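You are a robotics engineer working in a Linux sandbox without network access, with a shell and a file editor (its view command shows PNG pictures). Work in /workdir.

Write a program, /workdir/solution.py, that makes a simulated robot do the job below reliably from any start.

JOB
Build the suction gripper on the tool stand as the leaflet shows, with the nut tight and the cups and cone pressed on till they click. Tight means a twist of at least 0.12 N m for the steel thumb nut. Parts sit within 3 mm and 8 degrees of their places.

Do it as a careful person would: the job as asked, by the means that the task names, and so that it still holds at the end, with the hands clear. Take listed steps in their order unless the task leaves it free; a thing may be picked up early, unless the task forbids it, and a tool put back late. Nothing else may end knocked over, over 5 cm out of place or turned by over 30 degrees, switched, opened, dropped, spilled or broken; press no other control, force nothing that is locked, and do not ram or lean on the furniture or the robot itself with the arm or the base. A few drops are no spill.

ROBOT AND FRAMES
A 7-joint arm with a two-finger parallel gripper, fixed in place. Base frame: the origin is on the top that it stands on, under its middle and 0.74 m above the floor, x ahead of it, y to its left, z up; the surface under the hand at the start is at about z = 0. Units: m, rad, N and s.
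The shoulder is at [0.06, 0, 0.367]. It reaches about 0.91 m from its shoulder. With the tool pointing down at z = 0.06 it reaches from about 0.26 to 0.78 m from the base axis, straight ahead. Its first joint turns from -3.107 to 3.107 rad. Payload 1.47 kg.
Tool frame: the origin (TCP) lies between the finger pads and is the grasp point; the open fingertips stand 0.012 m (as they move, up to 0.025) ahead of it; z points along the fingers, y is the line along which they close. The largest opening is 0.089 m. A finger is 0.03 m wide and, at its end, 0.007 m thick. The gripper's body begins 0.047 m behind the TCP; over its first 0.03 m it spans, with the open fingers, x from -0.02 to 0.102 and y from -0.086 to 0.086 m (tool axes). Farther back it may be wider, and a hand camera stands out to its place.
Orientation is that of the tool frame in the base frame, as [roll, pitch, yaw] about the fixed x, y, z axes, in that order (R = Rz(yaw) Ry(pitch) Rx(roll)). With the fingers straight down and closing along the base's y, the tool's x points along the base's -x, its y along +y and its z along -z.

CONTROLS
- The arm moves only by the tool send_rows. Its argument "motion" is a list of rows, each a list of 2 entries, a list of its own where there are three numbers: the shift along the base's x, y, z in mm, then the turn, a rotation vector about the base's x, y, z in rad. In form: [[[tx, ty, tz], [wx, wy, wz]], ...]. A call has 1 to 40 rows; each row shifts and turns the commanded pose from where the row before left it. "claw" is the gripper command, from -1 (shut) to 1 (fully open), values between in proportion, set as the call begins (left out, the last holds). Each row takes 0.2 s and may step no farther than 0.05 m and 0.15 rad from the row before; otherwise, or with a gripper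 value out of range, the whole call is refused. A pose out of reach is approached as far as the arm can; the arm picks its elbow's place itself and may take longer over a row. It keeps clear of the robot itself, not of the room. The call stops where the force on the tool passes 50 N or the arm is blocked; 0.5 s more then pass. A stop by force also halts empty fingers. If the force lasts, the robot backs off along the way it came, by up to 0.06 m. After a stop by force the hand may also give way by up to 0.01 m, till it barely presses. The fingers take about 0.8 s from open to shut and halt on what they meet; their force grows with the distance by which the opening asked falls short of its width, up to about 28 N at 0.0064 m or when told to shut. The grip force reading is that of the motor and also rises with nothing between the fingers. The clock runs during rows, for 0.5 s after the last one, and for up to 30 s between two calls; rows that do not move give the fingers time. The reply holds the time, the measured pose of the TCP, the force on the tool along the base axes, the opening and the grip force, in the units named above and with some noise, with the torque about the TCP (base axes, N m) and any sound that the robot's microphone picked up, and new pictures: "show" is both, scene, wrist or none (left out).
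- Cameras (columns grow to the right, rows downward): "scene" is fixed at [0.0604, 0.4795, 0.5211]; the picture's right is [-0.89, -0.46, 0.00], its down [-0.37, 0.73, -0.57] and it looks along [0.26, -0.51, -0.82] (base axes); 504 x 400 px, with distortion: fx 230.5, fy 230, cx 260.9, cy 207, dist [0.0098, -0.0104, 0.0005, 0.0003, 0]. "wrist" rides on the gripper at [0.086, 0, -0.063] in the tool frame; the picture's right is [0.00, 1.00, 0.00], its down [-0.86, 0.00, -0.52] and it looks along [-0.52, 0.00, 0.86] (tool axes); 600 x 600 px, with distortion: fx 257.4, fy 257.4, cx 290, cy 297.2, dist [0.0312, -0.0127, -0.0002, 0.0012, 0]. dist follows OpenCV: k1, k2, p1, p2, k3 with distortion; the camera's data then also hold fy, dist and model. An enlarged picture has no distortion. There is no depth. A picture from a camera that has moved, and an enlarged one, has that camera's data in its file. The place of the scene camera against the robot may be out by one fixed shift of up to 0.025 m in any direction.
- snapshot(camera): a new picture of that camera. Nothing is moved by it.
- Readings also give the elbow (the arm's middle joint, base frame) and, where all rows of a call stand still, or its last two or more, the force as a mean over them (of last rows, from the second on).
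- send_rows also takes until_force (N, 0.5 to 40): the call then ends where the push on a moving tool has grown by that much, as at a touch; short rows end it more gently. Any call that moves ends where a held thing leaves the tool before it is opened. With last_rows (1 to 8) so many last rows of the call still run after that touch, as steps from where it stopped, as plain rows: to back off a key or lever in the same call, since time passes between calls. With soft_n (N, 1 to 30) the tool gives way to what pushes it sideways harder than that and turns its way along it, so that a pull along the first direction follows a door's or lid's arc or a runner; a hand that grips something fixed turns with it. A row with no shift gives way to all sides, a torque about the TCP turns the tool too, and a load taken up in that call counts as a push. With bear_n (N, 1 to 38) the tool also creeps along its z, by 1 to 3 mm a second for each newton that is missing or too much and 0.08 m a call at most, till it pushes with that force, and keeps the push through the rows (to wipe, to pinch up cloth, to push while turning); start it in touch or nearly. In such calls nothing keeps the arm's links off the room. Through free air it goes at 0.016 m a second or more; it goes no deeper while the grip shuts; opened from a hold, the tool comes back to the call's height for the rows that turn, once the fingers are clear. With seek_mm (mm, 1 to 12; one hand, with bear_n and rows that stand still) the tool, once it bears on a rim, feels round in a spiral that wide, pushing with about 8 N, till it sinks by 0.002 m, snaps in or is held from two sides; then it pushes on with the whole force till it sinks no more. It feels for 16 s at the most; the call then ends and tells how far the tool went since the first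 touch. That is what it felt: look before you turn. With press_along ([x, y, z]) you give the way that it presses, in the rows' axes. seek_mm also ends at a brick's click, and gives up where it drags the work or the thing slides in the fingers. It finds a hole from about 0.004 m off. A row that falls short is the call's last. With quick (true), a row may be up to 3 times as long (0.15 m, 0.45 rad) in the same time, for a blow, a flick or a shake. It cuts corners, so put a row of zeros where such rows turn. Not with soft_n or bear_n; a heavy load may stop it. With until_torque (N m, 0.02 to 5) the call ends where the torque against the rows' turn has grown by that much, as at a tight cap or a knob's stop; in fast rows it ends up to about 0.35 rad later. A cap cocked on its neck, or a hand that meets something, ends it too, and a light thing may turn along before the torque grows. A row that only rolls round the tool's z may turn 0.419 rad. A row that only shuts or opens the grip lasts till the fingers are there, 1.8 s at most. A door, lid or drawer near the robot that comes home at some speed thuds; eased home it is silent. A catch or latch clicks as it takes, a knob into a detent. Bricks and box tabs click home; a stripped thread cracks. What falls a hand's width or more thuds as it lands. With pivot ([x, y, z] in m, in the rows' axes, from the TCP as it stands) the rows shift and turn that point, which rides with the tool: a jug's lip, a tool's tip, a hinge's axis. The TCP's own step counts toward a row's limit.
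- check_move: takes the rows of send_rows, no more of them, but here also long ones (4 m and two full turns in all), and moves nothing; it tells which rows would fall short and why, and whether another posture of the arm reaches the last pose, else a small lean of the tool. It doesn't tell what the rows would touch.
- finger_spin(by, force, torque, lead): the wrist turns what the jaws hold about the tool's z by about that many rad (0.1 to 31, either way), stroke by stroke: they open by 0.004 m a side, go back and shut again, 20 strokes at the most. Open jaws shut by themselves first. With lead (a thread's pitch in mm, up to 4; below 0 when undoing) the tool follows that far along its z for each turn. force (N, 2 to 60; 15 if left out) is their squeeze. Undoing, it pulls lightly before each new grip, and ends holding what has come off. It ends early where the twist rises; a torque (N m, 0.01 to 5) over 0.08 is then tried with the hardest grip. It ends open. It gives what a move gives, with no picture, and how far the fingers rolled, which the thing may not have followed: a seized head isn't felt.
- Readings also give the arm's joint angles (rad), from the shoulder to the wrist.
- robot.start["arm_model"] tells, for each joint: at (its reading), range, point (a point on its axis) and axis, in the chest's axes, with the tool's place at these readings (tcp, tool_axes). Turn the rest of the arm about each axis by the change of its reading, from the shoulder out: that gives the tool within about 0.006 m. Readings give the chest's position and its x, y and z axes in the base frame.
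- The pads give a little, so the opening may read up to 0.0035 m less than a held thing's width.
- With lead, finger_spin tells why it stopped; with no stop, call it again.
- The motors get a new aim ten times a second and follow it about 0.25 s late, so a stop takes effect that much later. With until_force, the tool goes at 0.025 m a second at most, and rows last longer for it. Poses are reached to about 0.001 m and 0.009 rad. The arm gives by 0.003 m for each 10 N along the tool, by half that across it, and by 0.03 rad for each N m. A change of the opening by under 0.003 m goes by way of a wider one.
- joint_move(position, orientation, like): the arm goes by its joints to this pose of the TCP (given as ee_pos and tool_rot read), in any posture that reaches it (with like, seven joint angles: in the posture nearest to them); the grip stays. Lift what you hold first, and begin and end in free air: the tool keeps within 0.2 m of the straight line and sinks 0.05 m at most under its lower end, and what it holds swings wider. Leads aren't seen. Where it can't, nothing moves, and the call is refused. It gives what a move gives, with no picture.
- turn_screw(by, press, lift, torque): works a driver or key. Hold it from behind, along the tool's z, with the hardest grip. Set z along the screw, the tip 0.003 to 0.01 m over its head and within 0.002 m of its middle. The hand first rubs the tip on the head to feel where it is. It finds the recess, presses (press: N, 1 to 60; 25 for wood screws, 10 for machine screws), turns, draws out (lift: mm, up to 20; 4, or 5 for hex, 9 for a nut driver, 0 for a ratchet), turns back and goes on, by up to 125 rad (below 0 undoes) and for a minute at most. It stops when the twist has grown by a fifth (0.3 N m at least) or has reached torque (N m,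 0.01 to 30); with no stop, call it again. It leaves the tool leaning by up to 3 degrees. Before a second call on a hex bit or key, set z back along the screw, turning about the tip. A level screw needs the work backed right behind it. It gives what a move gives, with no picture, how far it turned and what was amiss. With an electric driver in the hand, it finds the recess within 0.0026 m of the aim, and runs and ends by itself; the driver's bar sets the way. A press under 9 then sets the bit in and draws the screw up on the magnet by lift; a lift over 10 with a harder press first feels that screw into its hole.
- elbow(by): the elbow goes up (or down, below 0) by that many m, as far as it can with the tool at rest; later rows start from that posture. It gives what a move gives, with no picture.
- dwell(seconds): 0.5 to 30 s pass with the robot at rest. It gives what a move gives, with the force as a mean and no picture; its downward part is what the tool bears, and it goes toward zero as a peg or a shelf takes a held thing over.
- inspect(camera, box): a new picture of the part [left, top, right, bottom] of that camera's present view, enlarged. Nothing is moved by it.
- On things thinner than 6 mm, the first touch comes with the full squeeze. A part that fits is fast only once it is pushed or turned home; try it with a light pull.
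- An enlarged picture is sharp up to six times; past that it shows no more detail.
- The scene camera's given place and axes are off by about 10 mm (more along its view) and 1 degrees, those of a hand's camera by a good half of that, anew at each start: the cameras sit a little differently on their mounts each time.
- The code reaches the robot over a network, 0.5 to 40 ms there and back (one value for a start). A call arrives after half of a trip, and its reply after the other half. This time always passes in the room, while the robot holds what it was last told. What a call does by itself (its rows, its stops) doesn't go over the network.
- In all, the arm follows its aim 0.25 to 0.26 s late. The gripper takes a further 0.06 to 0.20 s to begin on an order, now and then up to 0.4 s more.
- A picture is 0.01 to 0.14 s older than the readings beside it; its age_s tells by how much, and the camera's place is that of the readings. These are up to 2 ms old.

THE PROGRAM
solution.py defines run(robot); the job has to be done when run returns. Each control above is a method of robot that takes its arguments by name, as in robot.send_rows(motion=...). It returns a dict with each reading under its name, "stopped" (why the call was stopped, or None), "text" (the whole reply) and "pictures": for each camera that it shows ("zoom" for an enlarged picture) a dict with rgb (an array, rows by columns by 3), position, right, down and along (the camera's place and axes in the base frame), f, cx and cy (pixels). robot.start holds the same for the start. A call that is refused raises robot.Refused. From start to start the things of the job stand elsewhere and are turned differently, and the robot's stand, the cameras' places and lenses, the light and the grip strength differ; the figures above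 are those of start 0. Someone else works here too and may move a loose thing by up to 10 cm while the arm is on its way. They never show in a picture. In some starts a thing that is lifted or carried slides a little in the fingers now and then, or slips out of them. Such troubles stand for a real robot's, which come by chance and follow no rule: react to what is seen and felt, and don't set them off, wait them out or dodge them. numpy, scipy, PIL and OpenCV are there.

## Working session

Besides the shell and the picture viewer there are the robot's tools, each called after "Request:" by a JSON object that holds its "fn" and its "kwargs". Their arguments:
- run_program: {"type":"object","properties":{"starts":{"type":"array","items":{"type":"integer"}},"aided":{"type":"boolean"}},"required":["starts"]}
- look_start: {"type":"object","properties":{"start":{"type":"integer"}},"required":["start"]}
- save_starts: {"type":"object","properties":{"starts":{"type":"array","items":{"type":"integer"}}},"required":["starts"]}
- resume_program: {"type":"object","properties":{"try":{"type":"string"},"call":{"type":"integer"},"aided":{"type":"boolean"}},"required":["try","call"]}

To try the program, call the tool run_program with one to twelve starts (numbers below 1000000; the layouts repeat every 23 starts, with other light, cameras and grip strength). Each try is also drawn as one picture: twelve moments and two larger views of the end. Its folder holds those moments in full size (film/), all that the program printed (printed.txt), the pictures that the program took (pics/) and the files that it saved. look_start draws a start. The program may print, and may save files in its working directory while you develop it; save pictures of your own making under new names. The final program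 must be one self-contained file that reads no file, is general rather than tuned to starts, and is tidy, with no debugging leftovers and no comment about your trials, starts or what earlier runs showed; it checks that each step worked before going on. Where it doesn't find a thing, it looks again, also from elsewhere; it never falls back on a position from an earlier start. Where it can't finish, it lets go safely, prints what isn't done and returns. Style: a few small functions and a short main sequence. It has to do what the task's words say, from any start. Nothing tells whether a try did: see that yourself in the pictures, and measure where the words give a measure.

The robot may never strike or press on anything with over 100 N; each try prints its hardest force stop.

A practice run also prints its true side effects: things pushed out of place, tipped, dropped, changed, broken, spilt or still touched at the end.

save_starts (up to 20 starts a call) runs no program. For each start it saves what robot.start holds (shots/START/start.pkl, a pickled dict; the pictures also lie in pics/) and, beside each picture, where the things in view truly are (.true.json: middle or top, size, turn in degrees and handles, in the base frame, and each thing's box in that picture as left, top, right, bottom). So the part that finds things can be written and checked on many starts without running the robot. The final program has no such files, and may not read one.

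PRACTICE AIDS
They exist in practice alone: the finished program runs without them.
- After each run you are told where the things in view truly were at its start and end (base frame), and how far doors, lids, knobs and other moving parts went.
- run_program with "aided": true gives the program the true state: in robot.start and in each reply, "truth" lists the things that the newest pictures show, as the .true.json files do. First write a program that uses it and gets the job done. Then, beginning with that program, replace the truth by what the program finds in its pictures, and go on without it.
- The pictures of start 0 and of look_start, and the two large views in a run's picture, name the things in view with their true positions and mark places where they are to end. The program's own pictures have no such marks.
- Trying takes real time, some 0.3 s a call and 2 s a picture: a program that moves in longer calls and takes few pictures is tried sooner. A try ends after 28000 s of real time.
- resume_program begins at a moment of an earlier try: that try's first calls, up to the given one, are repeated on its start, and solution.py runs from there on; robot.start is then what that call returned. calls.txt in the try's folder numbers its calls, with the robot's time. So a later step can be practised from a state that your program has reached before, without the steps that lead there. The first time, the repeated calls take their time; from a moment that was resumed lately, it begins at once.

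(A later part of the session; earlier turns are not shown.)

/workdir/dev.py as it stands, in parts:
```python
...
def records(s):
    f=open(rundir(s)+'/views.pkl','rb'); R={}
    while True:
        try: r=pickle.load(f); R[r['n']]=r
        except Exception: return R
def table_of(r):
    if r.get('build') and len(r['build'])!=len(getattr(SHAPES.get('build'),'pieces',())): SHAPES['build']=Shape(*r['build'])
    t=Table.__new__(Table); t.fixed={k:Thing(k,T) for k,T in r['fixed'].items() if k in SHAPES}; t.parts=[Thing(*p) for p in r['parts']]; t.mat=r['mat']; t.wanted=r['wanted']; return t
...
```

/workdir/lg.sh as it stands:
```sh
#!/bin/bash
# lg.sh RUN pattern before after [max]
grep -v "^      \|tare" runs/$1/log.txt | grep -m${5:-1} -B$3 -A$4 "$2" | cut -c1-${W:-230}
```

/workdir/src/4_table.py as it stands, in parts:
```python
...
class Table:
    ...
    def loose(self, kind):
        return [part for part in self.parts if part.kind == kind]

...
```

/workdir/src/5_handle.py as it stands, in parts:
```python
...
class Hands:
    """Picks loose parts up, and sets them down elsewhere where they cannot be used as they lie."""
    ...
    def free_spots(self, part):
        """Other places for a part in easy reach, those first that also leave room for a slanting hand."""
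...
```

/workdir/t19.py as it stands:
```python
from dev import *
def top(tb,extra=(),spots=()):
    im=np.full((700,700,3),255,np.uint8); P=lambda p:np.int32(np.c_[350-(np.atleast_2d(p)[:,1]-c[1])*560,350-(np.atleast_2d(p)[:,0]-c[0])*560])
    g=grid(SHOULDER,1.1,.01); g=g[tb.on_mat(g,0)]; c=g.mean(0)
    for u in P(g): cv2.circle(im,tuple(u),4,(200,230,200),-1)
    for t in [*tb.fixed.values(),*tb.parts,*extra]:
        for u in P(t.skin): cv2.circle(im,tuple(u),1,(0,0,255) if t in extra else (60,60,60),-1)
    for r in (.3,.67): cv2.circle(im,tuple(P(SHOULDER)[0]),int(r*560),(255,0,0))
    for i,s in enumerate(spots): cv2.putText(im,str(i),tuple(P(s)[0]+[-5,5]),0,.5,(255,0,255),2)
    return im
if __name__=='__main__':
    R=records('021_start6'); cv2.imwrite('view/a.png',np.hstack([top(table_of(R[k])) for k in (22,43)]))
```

Request:
{"fn": "run_program", "kwargs": {"starts": [5,11,12,17,21,22,29,2], "aided": true}}

```text
start 5: the program ran to its end; ended at 390 s after 229 calls; force stops 0; side effects: none; picture: runs/022_start5/film.png
truly, at the start (base frame, m): wrist adapter middle [0.482, -0.102, 0.036], turned 114.0 degrees; gripper cross middle [0.562, -0.256, 0.025], turned -36.0 degrees; vacuum manifold middle [0.402, -0.201, 0.007], turned 125.0 degrees; filter sleeve middle [0.21, -0.027, 0.013], turned -145.0 degrees; air bridge middle [0.213, 0.201, 0.014], turned 139.0 degrees; filter sleeve middle [0.325, 0.107, 0.013], turned 162.0 degrees; air bridge middle [0.065, 0.269, 0.014], turned 69.0 degrees; filter sleeve middle [0.3, -0.185, 0.013], turned 124.0 degrees; air bridge middle [0.437, 0.117, 0.014], turned 130.0 degrees; filter sleeve middle [0.29, 0.356, 0.013], turned -76.0 degrees; air bridge middle [0.419, 0.207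, 0.014], turned -72.0 degrees; steel thumb nut middle [0.701, -0.319, 0.007], turned -77.0 degrees; centring cone middle [0.734, -0.277, 0.014], turned 24.0 degrees; suction cup middle [0.408, -0.085, 0.015], turned -32.0 degrees; suction cup middle [0.307, -0.119, 0.015], turned -91.0 degrees; suction cup middle [0.271, -0.08, 0.015], turned -149.0 degrees
truly, at the end (base frame, m): wrist adapter middle [0.496, -0.104, 0.036], turned 119.0 degrees; gripper cross middle [0.562, -0.256, 0.025], turned -36.0 degrees; vacuum manifold middle [0.402, -0.201, 0.007], turned 125.0 degrees; filter sleeve middle [0.58, 0.0, 0.013], turned -126.0 degrees; air bridge middle [0.213, 0.201, 0.014], turned 139.0 degrees; filter sleeve middle [0.325, 0.107, 0.013], turned 162.0 degrees; air bridge middle [0.065, 0.269, 0.014], turned 69.0 degrees; filter sleeve middle [0.3, -0.185, 0.013], turned 124.0 degrees; air bridge middle [0.5, 0.08, 0.014], turned -170.0 degrees; filter sleeve middle [0.29, 0.356, 0.013], turned -76.0 degrees; air bridge middle [0.419, 0.207, 0.014], turned -72.0 degrees; steel thumb nut middle [0.701, -0.319, 0.007], turned -77.0 degrees; centring cone middle [0.734, -0.277, 0.014], turned 24.0 degrees; suction cup middle [0.558, -0.063, 0.015], turned -21.0 degrees; suction cup middle [0.64, -0.08, 0.015], turned -74.0 degrees; suction cup middle [0.419, -0.255, 0.015], turned -172.0 degrees
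Setback: the part slipped out of the fingers
Setback: the arm was stopped: stopped in row 6: the held thing left the tool; the commanded pose is now the measured one
Not fitted: adapter, cross, manifold, nut, bridge, bridge, bridge, bridge, sleeve, sleeve, sleeve, sleeve, cup, cup, cup, cup, cone

start 11: the program ran to its end; ended at 1966 s after 1284 calls; force stops 0; side effects: none; picture: runs/022_start11/film.png
truly, at the start (base frame, m): wrist adapter middle [0.455, 0.423, 0.036], turned -161.0 degrees; gripper cross middle [0.476, 0.219, 0.025], turned 160.0 degrees; vacuum manifold middle [0.712, 0.443, 0.007], turned 92.0 degrees; filter sleeve middle [0.203, 0.325, 0.013], turned -55.0 degrees; air bridge middle [0.057, 0.446, 0.014], turned 13.0 degrees; filter sleeve middle [-0.12, 0.3, 0.013], turned -144.0 degrees; air bridge middle [0.001, 0.452, 0.014], turned 120.0 degrees; filter sleeve middle [-0.174, 0.23, 0.013], turned 7.0 degrees; air bridge middle [0.146, 0.13, 0.014], turned -117.0 degrees; filter sleeve middle [0.144, 0.321, 0.013], turned -36.0 degrees; air bridge middle [-0.104, 0.361, 0.014], turned 127.0 degrees; steel thumb nut middle [0.554, 0.383, 0.007], turned 51.0 degrees; centring cone middle [0.76, 0.34, 0.014], turned -165.0 degrees; suction cup middle [0.236, 0.226, 0.025], turned 12.0 degrees; suction cup middle [0.24, 0.422, 0.015], turned 40.0 degrees; suction cup middle [0.176, 0.401, 0.015], turned -111.0 degrees
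truly, at the end (base frame, m): wrist adapter middle [0.262, 0.245, 0.07], turned -180.0 degrees; gripper cross middle [0.262, 0.245, 0.081], turned -179.0 degrees; vacuum manifold middle [0.263, 0.245, 0.073], turned 90.0 degrees; filter sleeve middle [0.342, 0.247, 0.079], turned -38.0 degrees; air bridge middle [0.299, 0.246, 0.082], turned 2.0 degrees; filter sleeve middle [0.184, 0.244, 0.079], turned 53.0 degrees; air bridge middle [0.227, 0.245, 0.082], turned 2.0 degrees; filter sleeve middle [0.261, 0.324, 0.079], turned 89.0 degrees; air bridge middle [0.262, 0.281, 0.082], turned 92.0 degrees; filter sleeve middle [0.265, 0.166, 0.079], turned -62.0 degrees; air bridge middle [0.263, 0.209, 0.082], turned 92.0 degrees; steel thumb nut middle [0.262, 0.245, 0.086], turned 64.0 degrees; centring cone middle [0.262, 0.245, 0.108], turned -138.0 degrees; suction cup middle [0.264, 0.166, 0.108], turned 17.0 degrees; suction cup middle [0.261, 0.324, 0.108], turned 28.0 degrees; suction cup middle [0.183, 0.243, 0.108], turned -119.0 degrees
The suction gripper is built.

start 12: the program ran to its end; ended at 1747 s after 1151 calls; force stops 0; side effects: none; picture: runs/022_start12/film.png
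truly, at the start (base frame, m): wrist adapter middle [0.318, 0.397, 0.036], turned 65.0 degrees; gripper cross middle [0.63, 0.303, 0.025], turned -84.0 degrees; vacuum manifold middle [0.811, 0.235, 0.007], turned 21.0 degrees; filter sleeve middle [0.378, 0.376, 0.013], turned -166.0 degrees; air bridge middle [0.065, 0.305, 0.014], turned -168.0 degrees; filter sleeve middle [-0.053, 0.405, 0.013], turned 116.0 degrees; air bridge middle [0.243, 0.327, 0.014], turned 176.0 degrees; filter sleeve middle [0.415, 0.202, 0.023], turned 16.0 degrees; air bridge middle [0.41, 0.393, 0.014], turned -88.0 degrees; filter sleeve middle [0.338, 0.261, 0.023], turned 58.0 degrees; air bridge middle [0.102, 0.43, 0.014], turned -52.0 degrees; steel thumb nut middle [0.639, 0.436, 0.007], turned 124.0 degrees; centring cone middle [0.45, 0.375, 0.014], turned -30.0 degrees; suction cup middle [0.343, 0.129, 0.015], turned 109.0 degrees; suction cup middle [0.473, 0.25, 0.015], turned -106.0 degrees; suction cup middle [-0.003, 0.414, 0.015], turned 33.0 degrees
truly, at the end (base frame, m): wrist adapter middle [0.363, 0.245, 0.07], turned 89.0 degrees; gripper cross middle [0.363, 0.245, 0.081], turned -92.0 degrees; vacuum manifold middle [0.363, 0.246, 0.073], turned -1.0 degrees; filter sleeve middle [0.284, 0.248, 0.079], turned -145.0 degrees; air bridge middle [0.364, 0.281, 0.082], turned -92.0 degrees; filter sleeve middle [0.36, 0.166, 0.079], turned 38.0 degrees; air bridge middle [0.399, 0.245, 0.082], turned -2.0 degrees; filter sleeve middle [0.441, 0.243, 0.079], turned 16.0 degrees; air bridge middle [0.327, 0.247, 0.082], turned 178.0 degrees; filter sleeve middle [0.365, 0.324, 0.079], turned 26.0 degrees; air bridge middle [0.362, 0.21, 0.082], turned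 -92.0 degrees; steel thumb nut middle [0.363, 0.245, 0.086], turned 117.0 degrees; centring cone middle [0.363, 0.245, 0.108], turned -36.0 degrees; suction cup middle [0.442, 0.243, 0.108], turned 114.0 degrees; suction cup middle [0.284, 0.248, 0.108], turned -85.0 degrees; suction cup middle [0.36, 0.167, 0.108], turned -35.0 degrees
Setback: the part slipped out of the fingers
Setback: the fingers missed the sleeve
The suction gripper is built.

start 17: the program ran to its end; ended at 1794 s after 1177 calls; force stops 0; side effects: none; picture: runs/022_start17/film.png
truly, at the start (base frame, m): wrist adapter middle [0.083, -0.327, 0.036], turned -179.0 degrees; gripper cross middle [0.189, -0.618, 0.025], turned 93.0 degrees; vacuum manifold middle [0.38, -0.466, 0.007], turned 68.0 degrees; filter sleeve middle [0.427, 0.02, 0.013], turned 179.0 degrees; air bridge middle [0.354, 0.045, 0.014], turned -25.0 degrees; filter sleeve middle [0.117, -0.177, 0.013], turned -103.0 degrees; air bridge middle [0.234, -0.22, 0.014], turned -12.0 degrees; filter sleeve middle [0.351, -0.211, 0.013], turned -21.0 degrees; air bridge middle [0.402, -0.218, 0.014], turned -8.0 degrees; filter sleeve middle [0.361, -0.271, 0.013], turned 26.0 degrees; air bridge middle [0.453, -0.304, 0.014], turned -81.0 degrees; steel thumb nut middle [0.373, -0.36, 0.007], turned 41.0 degrees; centring cone middle [0.283, -0.46, 0.014], turned -91.0 degrees; suction cup middle [0.42, -0.079, 0.015], turned -1.0 degrees; suction cup middle [0.159, -0.312, 0.015], turned 122.0 degrees; suction cup middle [0.287, -0.288, 0.025], turned -111.0 degrees
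truly, at the end (base frame, m): wrist adapter middle [0.245, -0.313, 0.07], turned -180.0 degrees; gripper cross middle [0.245, -0.313, 0.081], turned 90.0 degrees; vacuum manifold middle [0.245, -0.313, 0.073], turned 91.0 degrees; filter sleeve middle [0.246, -0.392, 0.079], turned 107.0 degrees; air bridge middle [0.245, -0.349, 0.082], turned 89.0 degrees; filter sleeve middle [0.167, -0.313, 0.079], turned -101.0 degrees; air bridge middle [0.245, -0.277, 0.082], turned -90.0 degrees; filter sleeve middle [0.324, -0.312, 0.079], turned -36.0 degrees; air bridge middle [0.281, -0.313, 0.082], turned 0.0 degrees; filter sleeve middle [0.245, -0.234, 0.079], turned 21.0 degrees; air bridge middle [0.209, -0.313, 0.082], turned 0.0 degrees; steel thumb nut middle [0.245, -0.313, 0.086], turned 32.0 degrees; centring cone middle [0.245, -0.313, 0.108], turned -88.0 degrees; suction cup middle [0.245, -0.234, 0.108], turned -39.0 degrees; suction cup middle [0.166, -0.313, 0.108], turned 121.0 degrees; suction cup middle [0.324, -0.312, 0.108], turned -169.0 degrees
The suction gripper is built.

start 21: the program ran to its end; ended at 2029 s after 1318 calls; force stops 0; side effects: none; picture: runs/022_start21/film.png
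truly, at the start (base frame, m): wrist adapter middle [0.417, -0.277, 0.036], turned 137.0 degrees; gripper cross middle [0.173, -0.469, 0.025], turned 69.0 degrees; vacuum manifold middle [0.416, -0.546, 0.007], turned -172.0 degrees; filter sleeve middle [0.404, 0.101, 0.013], turned -101.0 degrees; air bridge middle [0.467, -0.07, 0.014], turned -99.0 degrees; filter sleeve middle [0.329, -0.344, 0.013], turned 119.0 degrees; air bridge middle [0.295, -0.144, 0.014], turned 121.0 degrees; filter sleeve middle [0.092, -0.206, 0.013], turned -16.0 degrees; air bridge middle [0.44, -0.131, 0.014], turned 154.0 degrees; filter sleeve middle [0.307, -0.047, 0.013], turned -80.0 degrees; air bridge middle [0.425, 0.029, 0.014], turned -46.0 degrees; steel thumb nut middle [0.327, -0.503, 0.007], turned 103.0 degrees; centring cone middle [0.444, -0.685, 0.014], turned 91.0 degrees; suction cup middle [0.339, -0.286, 0.015], turned 139.0 degrees; suction cup middle [0.383, -0.204, 0.015], turned -58.0 degrees; suction cup middle [0.415, 0.158, 0.015], turned 22.0 degrees
truly, at the end (base frame, m): wrist adapter middle [0.245, -0.263, 0.07], turned 91.0 degrees; gripper cross middle [0.245, -0.263, 0.081], turned 92.0 degrees; vacuum manifold middle [0.245, -0.263, 0.073], turned -178.0 degrees; filter sleeve middle [0.248, -0.342, 0.079], turned 176.0 degrees; air bridge middle [0.243, -0.227, 0.082], turned -87.0 degrees; filter sleeve middle [0.324, -0.259, 0.079], turned 127.0 degrees; air bridge middle [0.281, -0.261, 0.082], turned -178.0 degrees; filter sleeve middle [0.166, -0.266, 0.079], turned -2.0 degrees; air bridge middle [0.209, -0.264, 0.082], turned -177.0 degrees; filter sleeve middle [0.242, -0.184, 0.079], turned -96.0 degrees; air bridge middle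 [0.246, -0.298, 0.082], turned -88.0 degrees; steel thumb nut middle [0.245, -0.263, 0.086], turned 114.0 degrees; centring cone middle [0.245, -0.263, 0.108], turned -55.0 degrees; suction cup middle [0.166, -0.266, 0.108], turned 117.0 degrees; suction cup middle [0.324, -0.259, 0.108], turned -74.0 degrees; suction cup middle [0.242, -0.184, 0.108], turned -44.0 degrees
Setback: the part slipped out of the fingers
Setback: the part slipped out of the fingers
Setback: the part slipped out of the fingers
The suction gripper is built.

start 22: the program ran to its end; ended at 561 s after 234 calls; force stops 0; side effects: none; picture: runs/022_start22/film.png
truly, at the start (base frame, m): wrist adapter middle [0.36, -0.777, 0.036], turned -75.0 degrees; gripper cross middle [0.222, -0.598, 0.025], turned 176.0 degrees; vacuum manifold middle [0.413, -0.465, 0.007], turned -25.0 degrees; filter sleeve middle [0.375, 0.094, 0.013], turned 166.0 degrees; air bridge middle [0.147, -0.465, 0.014], turned 103.0 degrees; filter sleeve middle [0.341, 0.043, 0.013], turned 84.0 degrees; air bridge middle [0.353, -0.369, 0.014], turned 122.0 degrees; filter sleeve middle [0.282, -0.08, 0.013], turned 106.0 degrees; air bridge middle [0.389, -0.28, 0.014], turned 102.0 degrees; filter sleeve middle [0.3, -0.228, 0.013], turned 75.0 degrees; air bridge middle [0.32, -0.273, 0.014], turned -36.0 degrees; steel thumb nut middle [0.423, -0.543, 0.007], turned 28.0 degrees; centring cone middle [0.36, -0.535, 0.014], turned 7.0 degrees; suction cup middle [0.132, -0.361, 0.015], turned -118.0 degrees; suction cup middle [0.431, -0.048, 0.015], turned -70.0 degrees; suction cup middle [0.285, -0.402, 0.025], turned 115.0 degrees
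truly, at the end (base frame, m): wrist adapter middle [0.36, -0.777, 0.036], turned -75.0 degrees; gripper cross middle [0.222, -0.598, 0.025], turned 176.0 degrees; vacuum manifold middle [0.413, -0.465, 0.007], turned -25.0 degrees; air bridge middle [0.1, -0.64, 0.014], turned 93.0 degrees; steel thumb nut middle [0.423, -0.543, 0.007], turned 28.0 degrees; centring cone middle [0.36, -0.535, 0.014], turned 7.0 degrees; suction cup middle [0.431, -0.048, 0.015], turned -70.0 degrees; suction cup middle [0.285, -0.402, 0.025], turned 115.0 degrees; leaflet middle [-0.047, -0.513, 0.133], turned 86.0 degrees
Setback: the cup cannot be reached
Setback: the cup cannot be reached
Setback: the cup cannot be reached
Setback: the cup cannot be reached
Setback: the cup cannot be reached
Setback: the cup cannot be reached
Setback: the adapter cannot be reached
Setback: the adapter cannot be reached
Setback: the adapter cannot be reached
Setback: the adapter cannot be reached
Setback: the adapter cannot be reached
Setback: the adapter cannot be reached
Not fitted: adapter, cross, manifold, nut, bridge, bridge, bridge, bridge, sleeve, sleeve, sleeve, sleeve, cup, cup, cup, cup, cone

start 29: the program ran to its end; ended at 586 s after 371 calls; force stops 0; side effects: none; picture: runs/022_start29/film.png
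truly, at the start (base frame, m): wrist adapter middle [0.364, -0.455, 0.036], turned -61.0 degrees; gripper cross middle [0.17, -0.747, 0.025], turned -175.0 degrees; vacuum manifold middle [0.264, -0.558, 0.007], turned -141.0 degrees; filter sleeve middle [0.198, -0.54, 0.013], turned -41.0 degrees; air bridge middle [0.275, -0.478, 0.014], turned -180.0 degrees; filter sleeve middle [0.278, -0.44, 0.013], turned 165.0 degrees; air bridge middle [0.248, -0.134, 0.014], turned -118.0 degrees; filter sleeve middle [0.182, -0.258, 0.013], turned -128.0 degrees; air bridge middle [0.393, -0.261, 0.014], turned -56.0 degrees; filter sleeve middle [0.261, -0.28, 0.013], turned -28.0 degrees; air bridge middle [0.269, -0.328, 0.014], turned 0.0 degrees; steel thumb nut middle [0.394, -0.67, 0.007], turned 51.0 degrees; centring cone middle [0.391, -0.724, 0.014], turned -68.0 degrees; suction cup middle [0.394, -0.046, 0.015], turned 63.0 degrees; suction cup middle [0.32, -0.372, 0.015], turned 64.0 degrees; suction cup middle [0.243, -0.233, 0.015], turned -137.0 degrees
truly, at the end (base frame, m): wrist adapter middle [0.195, -0.413, 0.07], turned -90.0 degrees; gripper cross middle [0.121, -0.814, 0.025], turned -175.0 degrees; vacuum manifold middle [0.264, -0.558, 0.007], turned -141.0 degrees; filter sleeve middle [0.08, -0.54, 0.013], turned -57.0 degrees; air bridge middle [0.18, -0.6, 0.014], turned 102.0 degrees; filter sleeve middle [0.34, -0.54, 0.013], turned 164.0 degrees; air bridge middle [0.248, -0.134, 0.014], turned -118.0 degrees; filter sleeve middle [0.182, -0.258, 0.013], turned -128.0 degrees; air bridge middle [0.393, -0.261, 0.014], turned -56.0 degrees; filter sleeve middle [0.261, -0.28, 0.013], turned -28.0 degrees; air bridge middle [0.269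, -0.328, 0.014], turned 0.0 degrees; steel thumb nut middle [0.394, -0.67, 0.007], turned 51.0 degrees; centring cone middle [0.391, -0.724, 0.014], turned -68.0 degrees; suction cup middle [0.394, -0.046, 0.015], turned 63.0 degrees; suction cup middle [0.32, -0.372, 0.015], turned 64.0 degrees; suction cup middle [0.243, -0.233, 0.015], turned -137.0 degrees
Setback: the fingers missed the cross
Setback: the fingers missed the cross
Setback: the fingers missed the cross
Setback: the fingers missed the cross
Setback: the fingers missed the cross
Setback: the fingers missed the cross
Not fitted: cross, manifold, nut, bridge, bridge, bridge, bridge, sleeve, sleeve, sleeve, sleeve, cup, cup, cup, cup, cone

start 2: the program ran to its end; ended at 1614 s after 1042 calls; force stops 0; side effects: none; picture: runs/022_start2/film.png
truly, at the start (base frame, m): wrist adapter middle [0.208, -0.48, 0.036], turned 163.0 degrees; gripper cross middle [0.298, -0.668, 0.025], turned -132.0 degrees; vacuum manifold middle [0.378, -0.372, 0.007], turned 91.0 degrees; filter sleeve middle [0.341, -0.217, 0.013], turned -92.0 degrees; air bridge middle [0.341, -0.309, 0.014], turned 136.0 degrees; filter sleeve middle [0.339, 0.118, 0.013], turned -61.0 degrees; air bridge middle [0.38, 0.069, 0.014], turned 35.0 degrees; filter sleeve middle [0.447, -0.085, 0.013], turned 101.0 degrees; air bridge middle [0.416, -0.247, 0.014], turned 1.0 degrees; filter sleeve middle [0.305, -0.201, 0.013], turned -164.0 degrees; air bridge middle [0.395, -0.2, 0.014], turned 178.0 degrees; steel thumb nut middle [0.392, -0.476, 0.007], turned 36.0 degrees; centring cone middle [0.302, -0.429, 0.014], turned -135.0 degrees; suction cup middle [0.25, 0.108, 0.015], turned -44.0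 degrees; suction cup middle [0.153, -0.319, 0.015], turned 112.0 degrees; suction cup middle [0.102, -0.444, 0.015], turned -48.0 degrees
truly, at the end (base frame, m): wrist adapter middle [0.245, -0.313, 0.07], turned 179.0 degrees; gripper cross middle [0.245, -0.313, 0.081], turned -91.0 degrees; vacuum manifold middle [0.245, -0.313, 0.073], turned 89.0 degrees; filter sleeve middle [0.166, -0.311, 0.079], turned -127.0 degrees; air bridge middle [0.246, -0.277, 0.082], turned 89.0 degrees; filter sleeve middle [0.244, -0.392, 0.079], turned -150.0 degrees; air bridge middle [0.245, -0.349, 0.082], turned -92.0 degrees; filter sleeve middle [0.247, -0.234, 0.079], turned 70.0 degrees; air bridge middle [0.281, -0.314, 0.082], turned -1.0 degrees; filter sleeve middle [0.324, -0.314, 0.079], turned 164.0 degrees; air bridge middle [0.209, -0.312, 0.082], turned 178.0 degrees; steel thumb nut middle [0.245, -0.313, 0.086], turned 30.0 degrees; centring cone middle [0.245, -0.313, 0.108], turned -153.0 degrees; suction cup middle [0.244, -0.392, 0.108], turned -144.0 degrees; suction cup middle [0.247, -0.234, 0.108], turned 134.0 degrees; suction cup middle [0.324, -0.315, 0.108], turned -28.0 degrees
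The suction gripper is built.
```

```bash
cd /workdir; grep -v "^      \|tare" runs/022_start5/log.txt | tail -22 | cut -c1-230; echo; W=260 ./lg.sh 022_start22 "SETBACK" 75 0 | grep -v "pic \|joint \[" | tail -25; echo;  W=230 ./lg.sh 022_start29 "SETBACK" 4 0 3 | grep -v "pic "
```

```text
   [pic 35 t=312 real=380 q=[0.2, -0.0, -0.8, 2.1, -0.0, 1.1, 0.0]]
CLEAR [cup(406.5 -84.6 14.6 y2.3 l0.0 s0.63)]
   [pic 36 t=320 real=391 q=[0.2, 0.1, -0.5, 2.6, 0.1, 0.5, 0.8]]
   [pic 37 t=324 real=393 q=[0.2, 0.0, -0.4, 2.6, 0.0, 0.5, -0.9]]
  study [ 0.4065 -0.0846  0.0146] [cup(408.4 -84.5 14.6 y1.7 l0.0 s0.76), cup(408.4 -84.5 14.6 y0.4 l0.0 s0.76)]
     -> [cup(408.4 -84.5 14.6 y1.7 l0.0 s0.76)]
   [pic 38 t=331 real=402 q=[0.3, 0.2, -0.4, 2.6, 0.3, 0.3, -0.1]]
  grip cup(408.4 -84.5 14.6 y1.7 l0.0 s0.76) cup(408.6 -84.6 14.6 y1.7 l0.0 s0.82) [-0.238   0.3585  0.037   0.      0.     -0.0822] [0. 0. 1.] [-0.     -0.      0.0224] ([0.408, -0.085, 0.015], -32.0, 0)
  put down cup(560.0 -60.0 15.0 y13.1 l0.0 s0.00) [-0.1195  0.5032  0.0379  0.0016 -0.005   0.0001] 0.0004
   ! send_rows 350.2 [0.5587, -0.0621, 0.0374] [-0.2  0.3  0.7]  stopped in row 6: the force on the tool changed by as much as was asked; the commanded pose now lies on the row's line, as far along as the tool got
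STEP Step(kind='adapter', entry=45, release=34, height=34, push=6, radius=0, side=0)
   [pic 39 t=357 real=413 q=[0.1, 0.2, -0.3, 2.3, 0.1, 0.6, -0.9]]
   [pic 40 t=362 real=415 q=[0.3, 0.2, -0.6, 2.3, 0.2, 0.6, 0.7]]
  study [ 0.4819 -0.1027  0.0352] [adapter(482.3 -102.5 35.5 y24.4 l0.0 s0.68), adapter(482.3 -102.5 35.5 y24.4 l0.0 s0.68)]
     -> [adapter(482.3 -102.5 35.5 y24.4 l0.0 s0.68)]
   [pic 41 t=366 real=418 q=[0.1, 0.4, -0.3, 2.4, 0.3, 0.4, -0.2]]
  grip adapter(482.3 -102.5 35.5 y24.4 l0.0 s0.68) adapter(482.6 -102.1 35.5 y24.4 l0.0 s0.70) [-0.2381  0.4345  0.0288  0.      0.     -0.0347] [0. 0. 1.] [ 0.      0.     -0.0067] ([0.482, -0.102, 0.036], 114.0, 0)
   ! send_rows 376.7 [0.4831, -0.1007, 0.0889] [ 0.   0.2 -0.3]  stopped in row 6: the held thing left the tool; the commanded pose is now the measured one
SETBACK the arm was stopped: stopped in row 6: the held thing left the tool; the commanded pose is now the measured one
   ! send_rows 385.0 [0.4832, -0.1009, 0.0874] [-0.3 -0.1 -2.8]  stopped in row 19: the force on the tool changed by as much as was asked; the commanded pose now lies on the row's line, as far along as the tool got
DONE 0
END real 433

calibrated stand(244.9 -362.6 22.5 y0.1 l0.0 s0.00) [-0.8802  6.1647  5.6588] [16.7141  7.7668 -2.41  ] [0.74, 0.65, 0.72, 0.78, 0.77]
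survey 8 [wall(-250.0 0.0 500.0 y180.0 l0.0 s0.00), stand(244.9 -362.6 22.5 y0.1 l0.0 s0.00), board(213.3 -106.3 7.6 y90.2 l0.0 s0.78), rest(364.2 -121.6 8.4 y90.2 l0.0 s0.78)] 
    {'cross': '0.83', 'adapter': '0.77 0.44/113', 'manifold': '0.86', 'bridge': '0.94 0.92 0.91 0.88', 'cup': '0.74 0.71 0.70 0.67', 'sleeve': '0.88 0.88 0.86 0.86 0.62/90', 'cone': '0.96', 'nut': '0.75 0.64/90 0.62/90 0.62/90 0.46/90 0.45/90 0.43/90'}
     -> []
     -> []
CLEAR [bridge(319.9 -272.2 13.1 y144.6 l0.0 s0.94), bridge(351.9 -368.9 13.1 y121.9 l0.0 s0.91), cup(131.1 -360.6 14.5 y1.5 l0.0 s0.71), cup(160.6 -305.1 14.4 y1.0 l0.0 s0.70), cup(284.2 -401.7 24.6 y3.4 l0.0 s0.67)]
   UNFOLD 0.059953293562707226 [-2.604, -0.204, 1.892, 2.557, 0.368, 0.548, -1.122]
  study [ 0.3199 -0.2722  0.0131] [sleeve(300.2 -228.3 13.2 y-3.2 l0.0 s0.86), bridge(320.3 -272.9 13.3 y143.5 l0.0 s0.70), bridge(320.3 -272.9 13.3 y143.5 l0.0 s0.70), cone(300.0 -228.3 13.4 y-1.8 l0.0 s0.54)]
     -> [sleeve(300.2 -228.3 13.2 y-3.2 l0.0 s0.86), bridge(320.3 -272.9 13.3 y143.5 l0.0 s0.70)]
  grip bridge(320.3 -272.9 13.3 y143.5 l0.0 s0.70) bridge(320.1 -272.6 13.3 y144.4 l0.0 s0.93) [-0.809   0.3771  0.0401 -0.      0.      0.1727] [0. 0. 1.] [-0.     -0.      0.0269] ([0.32, -0.273, 0.014], -36.0, 0)
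  put down bridge(100.0 -520.0 13.7 y94.3 l0.0 s0.00) [-1.4942  0.5209  0.0401  0.0036 -0.003   0.0002] 0.0004
CLEAR [bridge(351.9 -368.9 13.1 y121.9 l0.0 s0.91), cup(131.1 -360.6 14.5 y1.5 l0.0 s0.71), cup(160.6 -305.1 14.4 y1.0 l0.0 s0.70), cup(284.2 -401.7 24.6 y3.4 l0.0 s0.67)]
  study [ 0.1311 -0.3606  0.0145] [cup(132.1 -360.8 14.6 y8.3 l0.0 s0.73), cup(132.1 -360.8 14.6 y3.0 l0.0 s0.73)]
     -> [cup(132.1 -360.8 14.6 y8.3 l0.0 s0.73)]
  grip cup(132.1 -360.8 14.6 y8.3 l0.0 s0.73) cup(132.3 -361.0 14.6 y8.2 l0.0 s0.79) [-1.3735  0.3679  0.037  -0.     -0.     -0.0531] [0. 0. 1.] [-0.      0.      0.0224] ([0.132, -0.361, 0.015], -118.0, 0)
  put down cup(300.0 -540.0 15.0 y24.0 l0.0 s0.00) [-1.1525  0.5905  0.0371 -0.0006 -0.003  -0.    ] 0.0004
CLEAR [bridge(351.9 -368.9 13.1 y121.9 l0.0 s0.91), cup(160.6 -305.1 14.4 y1.0 l0.0 s0.70), cup(284.2 -401.7 24.6 y3.4 l0.0 s0.67)]
  study [ 0.3519 -0.3689  0.0131] [bridge(352.8 -369.0 13.3 y121.8 l0.0 s0.84), bridge(352.8 -369.0 13.3 y121.8 l0.0 s0.84)]
     -> [bridge(352.8 -369.0 13.3 y121.8 l0.0 s0.84)]
  grip bridge(352.8 -369.0 13.3 y121.8 l0.0 s0.84) bridge(352.5 -369.0 13.3 y121.8 l0.0 s0.93) [-0.9001  0.4711  0.0401 -0.     -0.     -0.1154] [0. 0. 1.] [-0.     -0.      0.0269] ([0.353, -0.369, 0.014], 122.0, 0)
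  put down bridge(100.0 -640.0 13.7 y93.6 l0.0 s0.00) [-1.5084  0.641   0.0409  0.0016  0.002   0.0001] 0.0004
CLEAR [cup(160.6 -305.1 14.4 y1.0 l0.0 s0.70), cup(284.2 -401.7 24.6 y3.4 l0.0 s0.67)]
  study [ 0.1606 -0.3051  0.0144] [cup(161.6 -305.5 14.6 y0.2 l0.0 s0.79), cup(161.6 -305.5 14.6 y3.8 l0.0 s0.79)]
     -> [cup(161.6 -305.5 14.6 y0.2 l0.0 s0.79)]
SETBACK the cup cannot be reached

  study [ 0.1201 -0.8131  0.0249] [cross(119.4 -812.8 25.0 y6.5 l0.0 s0.76), cross(119.4 -812.8 25.0 y6.5 l0.0 s0.76)]
     -> [cross(119.4 -812.8 25.0 y6.5 l0.0 s0.76)]
  grip cross(119.4 -812.8 25.0 y6.5 l0.0 s0.76) cross(119.7 -812.8 25.0 y6.3 l0.0 s0.86) [-1.5011  0.7272  0.0469 -0.0182  0.2612 -0.0697] [0. 0. 1.] [ 0.0786 -0.0087  0.0437] ([0.12, -0.813, 0.025], -174.0, 0)
SETBACK the fingers missed the cross
--
  study [ 0.1197 -0.8128  0.025 ] [cross(119.7 -812.8 25.0 y6.2 l0.0 s0.81), cross(119.7 -812.8 25.0 y6.2 l0.0 s0.81), nut(119.6 -827.7 11.8 y8.5 l90.0 s0.21)]
     -> [cross(119.7 -812.8 25.0 y6.2 l0.0 s0.81)]
  grip cross(119.7 -812.8 25.0 y6.2 l0.0 s0.81) cross(120.2 -812.9 25.0 y6.2 l0.0 s0.86) [-1.5038  0.7274  0.0469  0.0507  0.2568  0.1948] [0. 0. 1.] [0.0783 0.0119 0.0436] ([0.12, -0.813, 0.025], -174.0, 0)
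SETBACK the fingers missed the cross
--
  study [ 0.1202 -0.8129  0.025 ] [cross(119.4 -812.9 25.0 y6.2 l0.0 s0.81), cross(119.4 -812.9 25.0 y6.2 l0.0 s0.81), nut(120.1 -827.7 11.8 y7.0 l90.0 s0.21)]
     -> [cross(119.4 -812.9 25.0 y6.2 l0.0 s0.81)]
  grip cross(119.4 -812.9 25.0 y6.2 l0.0 s0.81) cross(120.3 -812.7 25.0 y6.2 l0.0 s0.85) [-1.4965  0.728   0.0468 -0.0863  0.2472 -0.3361] [0. 0. 1.] [ 0.074  -0.0277  0.0425] ([0.12, -0.813, 0.025], -174.0, 0)
SETBACK the fingers missed the cross
```

```bash
cd /workdir && tail -12 runs/022_start5/calls.txt | cut -c1-330; grep -h -m2 "tare" runs/022_start{2,11,12,17}/log.txt; grep -h -B1 "SETBACK" runs/022_start{5,12,21}/log.txt runs/021_start{7,9}/log.txt | cut -c1-200; python3 - <<'E'
from t19 import *
R=records('022_start22'); ks=sorted(R); ims=[]
for k in (21,32):
    tb=table_of(R[k]); p=tb.loose('cup')[0]; ims.append(top(tb,spots=list(Hands(None,tb).free_spots(p))))
cv2.imwrite('view/a.png',np.hstack(ims))
E
```

```text
218 367.1 s send_rows
219 368.0 s send_rows
220 369.8 s send_rows
221 370.7 s send_rows
222 371.6 s send_rows
223 372.6 s send_rows
224 374.5 s send_rows
225 376.7 s send_rows
226 378.4 s send_rows
227 385.0 s send_rows
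228 387.4 s send_rows
229 389.5 s send_rows
    tare [-0.13  0.03 -1.6 ]
    tare [-0.09 -0.18 -2.54]
    tare [ 0.17 -0.12 -1.72]
    tare [-0.04  0.29 -2.39]
    tare [-0.12 -0.03 -1.37]
    tare [-0.04  0.07 -2.73]
    tare [-0.08  0.08 -1.5 ]
    tare [ 0.09 -0.04 -2.6 ]
   ! send_rows 271.7 [0.3648, -0.2097, 0.1259] [ 0.7 -0.4 -0.2]  stopped in row 16: the held thing left the tool; the commanded pose is now the measured one
SETBACK the part slipped out of the fingers
--
   ! send_rows 376.7 [0.4831, -0.1007, 0.0889] [ 0.   0.2 -0.3]  stopped in row 6: the held thing left the tool; the commanded pose is now the measured one
SETBACK the arm was stopped: stopped in row 6: the held thing left the tool; the commanded pose is now the measured one
--
  grip nut(639.3 435.6 7.0 y12.4 l0.0 s0.73) nut(639.6 435.6 7.0 y12.3 l0.0 s0.73) [ 0.6449  0.7235  0.0305 -0.0209  0.261  -0.0798] [0. 0. 1.] [-0.0048 -0.      0.023 ] ([0.639, 0.436, 0.007], 124.0,
SETBACK the part slipped out of the fingers
--
  grip sleeve(560.2 120.0 13.2 y-3.2 l0.0 s0.93) sleeve(559.9 119.8 13.2 y-3.2 l0.0 s0.94) [ 0.2354  0.5144  0.0372  0.     -0.      0.0581] [0. 0. 1.] [-0.     0.     0.024] ([0.56, 0.12, 0.013], 178
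SETBACK the fingers missed the sleeve
--
   ! send_rows 260.8 [0.168, -0.2985, 0.1323] [ 1.5  0.2 -0.4]  stopped in row 10: the held thing left the tool; the commanded pose is now the measured one
SETBACK the part slipped out of the fingers
--
  grip cup(229.9 -294.6 21.7 y-122.3 l75.3 s0.70) cup(229.8 -294.5 21.7 y-122.4 l75.3 s0.74) [-1.0607  0.3449  0.0437  0.      0.     -0.5101] [0. 0. 1.] [-0.0064 -0.0016  0.022 ] ([0.383, -0.204, 0.0
SETBACK the part slipped out of the fingers
--
   ! send_rows 1836.2 [0.1219, -0.4955, 0.0852] [-1.49  1.19  0.04]  stopped in row 21: the held thing left the tool; the commanded pose is now the measured one
SETBACK the part slipped out of the fingers
--
   ! send_rows 1582.9 [0.3449, -0.7452, 0.0932] [-0.88 -0.41  0.25]  stopped in row 3: the held thing left the tool; the commanded pose is now the measured one
SETBACK the part slipped out of the fingers
--
   ! send_rows 176.1 [0.2264, -0.3276, 0.1332] [-0.2 -0.4 -0.7]  stopped in row 8: the held thing left the tool; the commanded pose is now the measured one
SETBACK the part slipped out of the fingers
```

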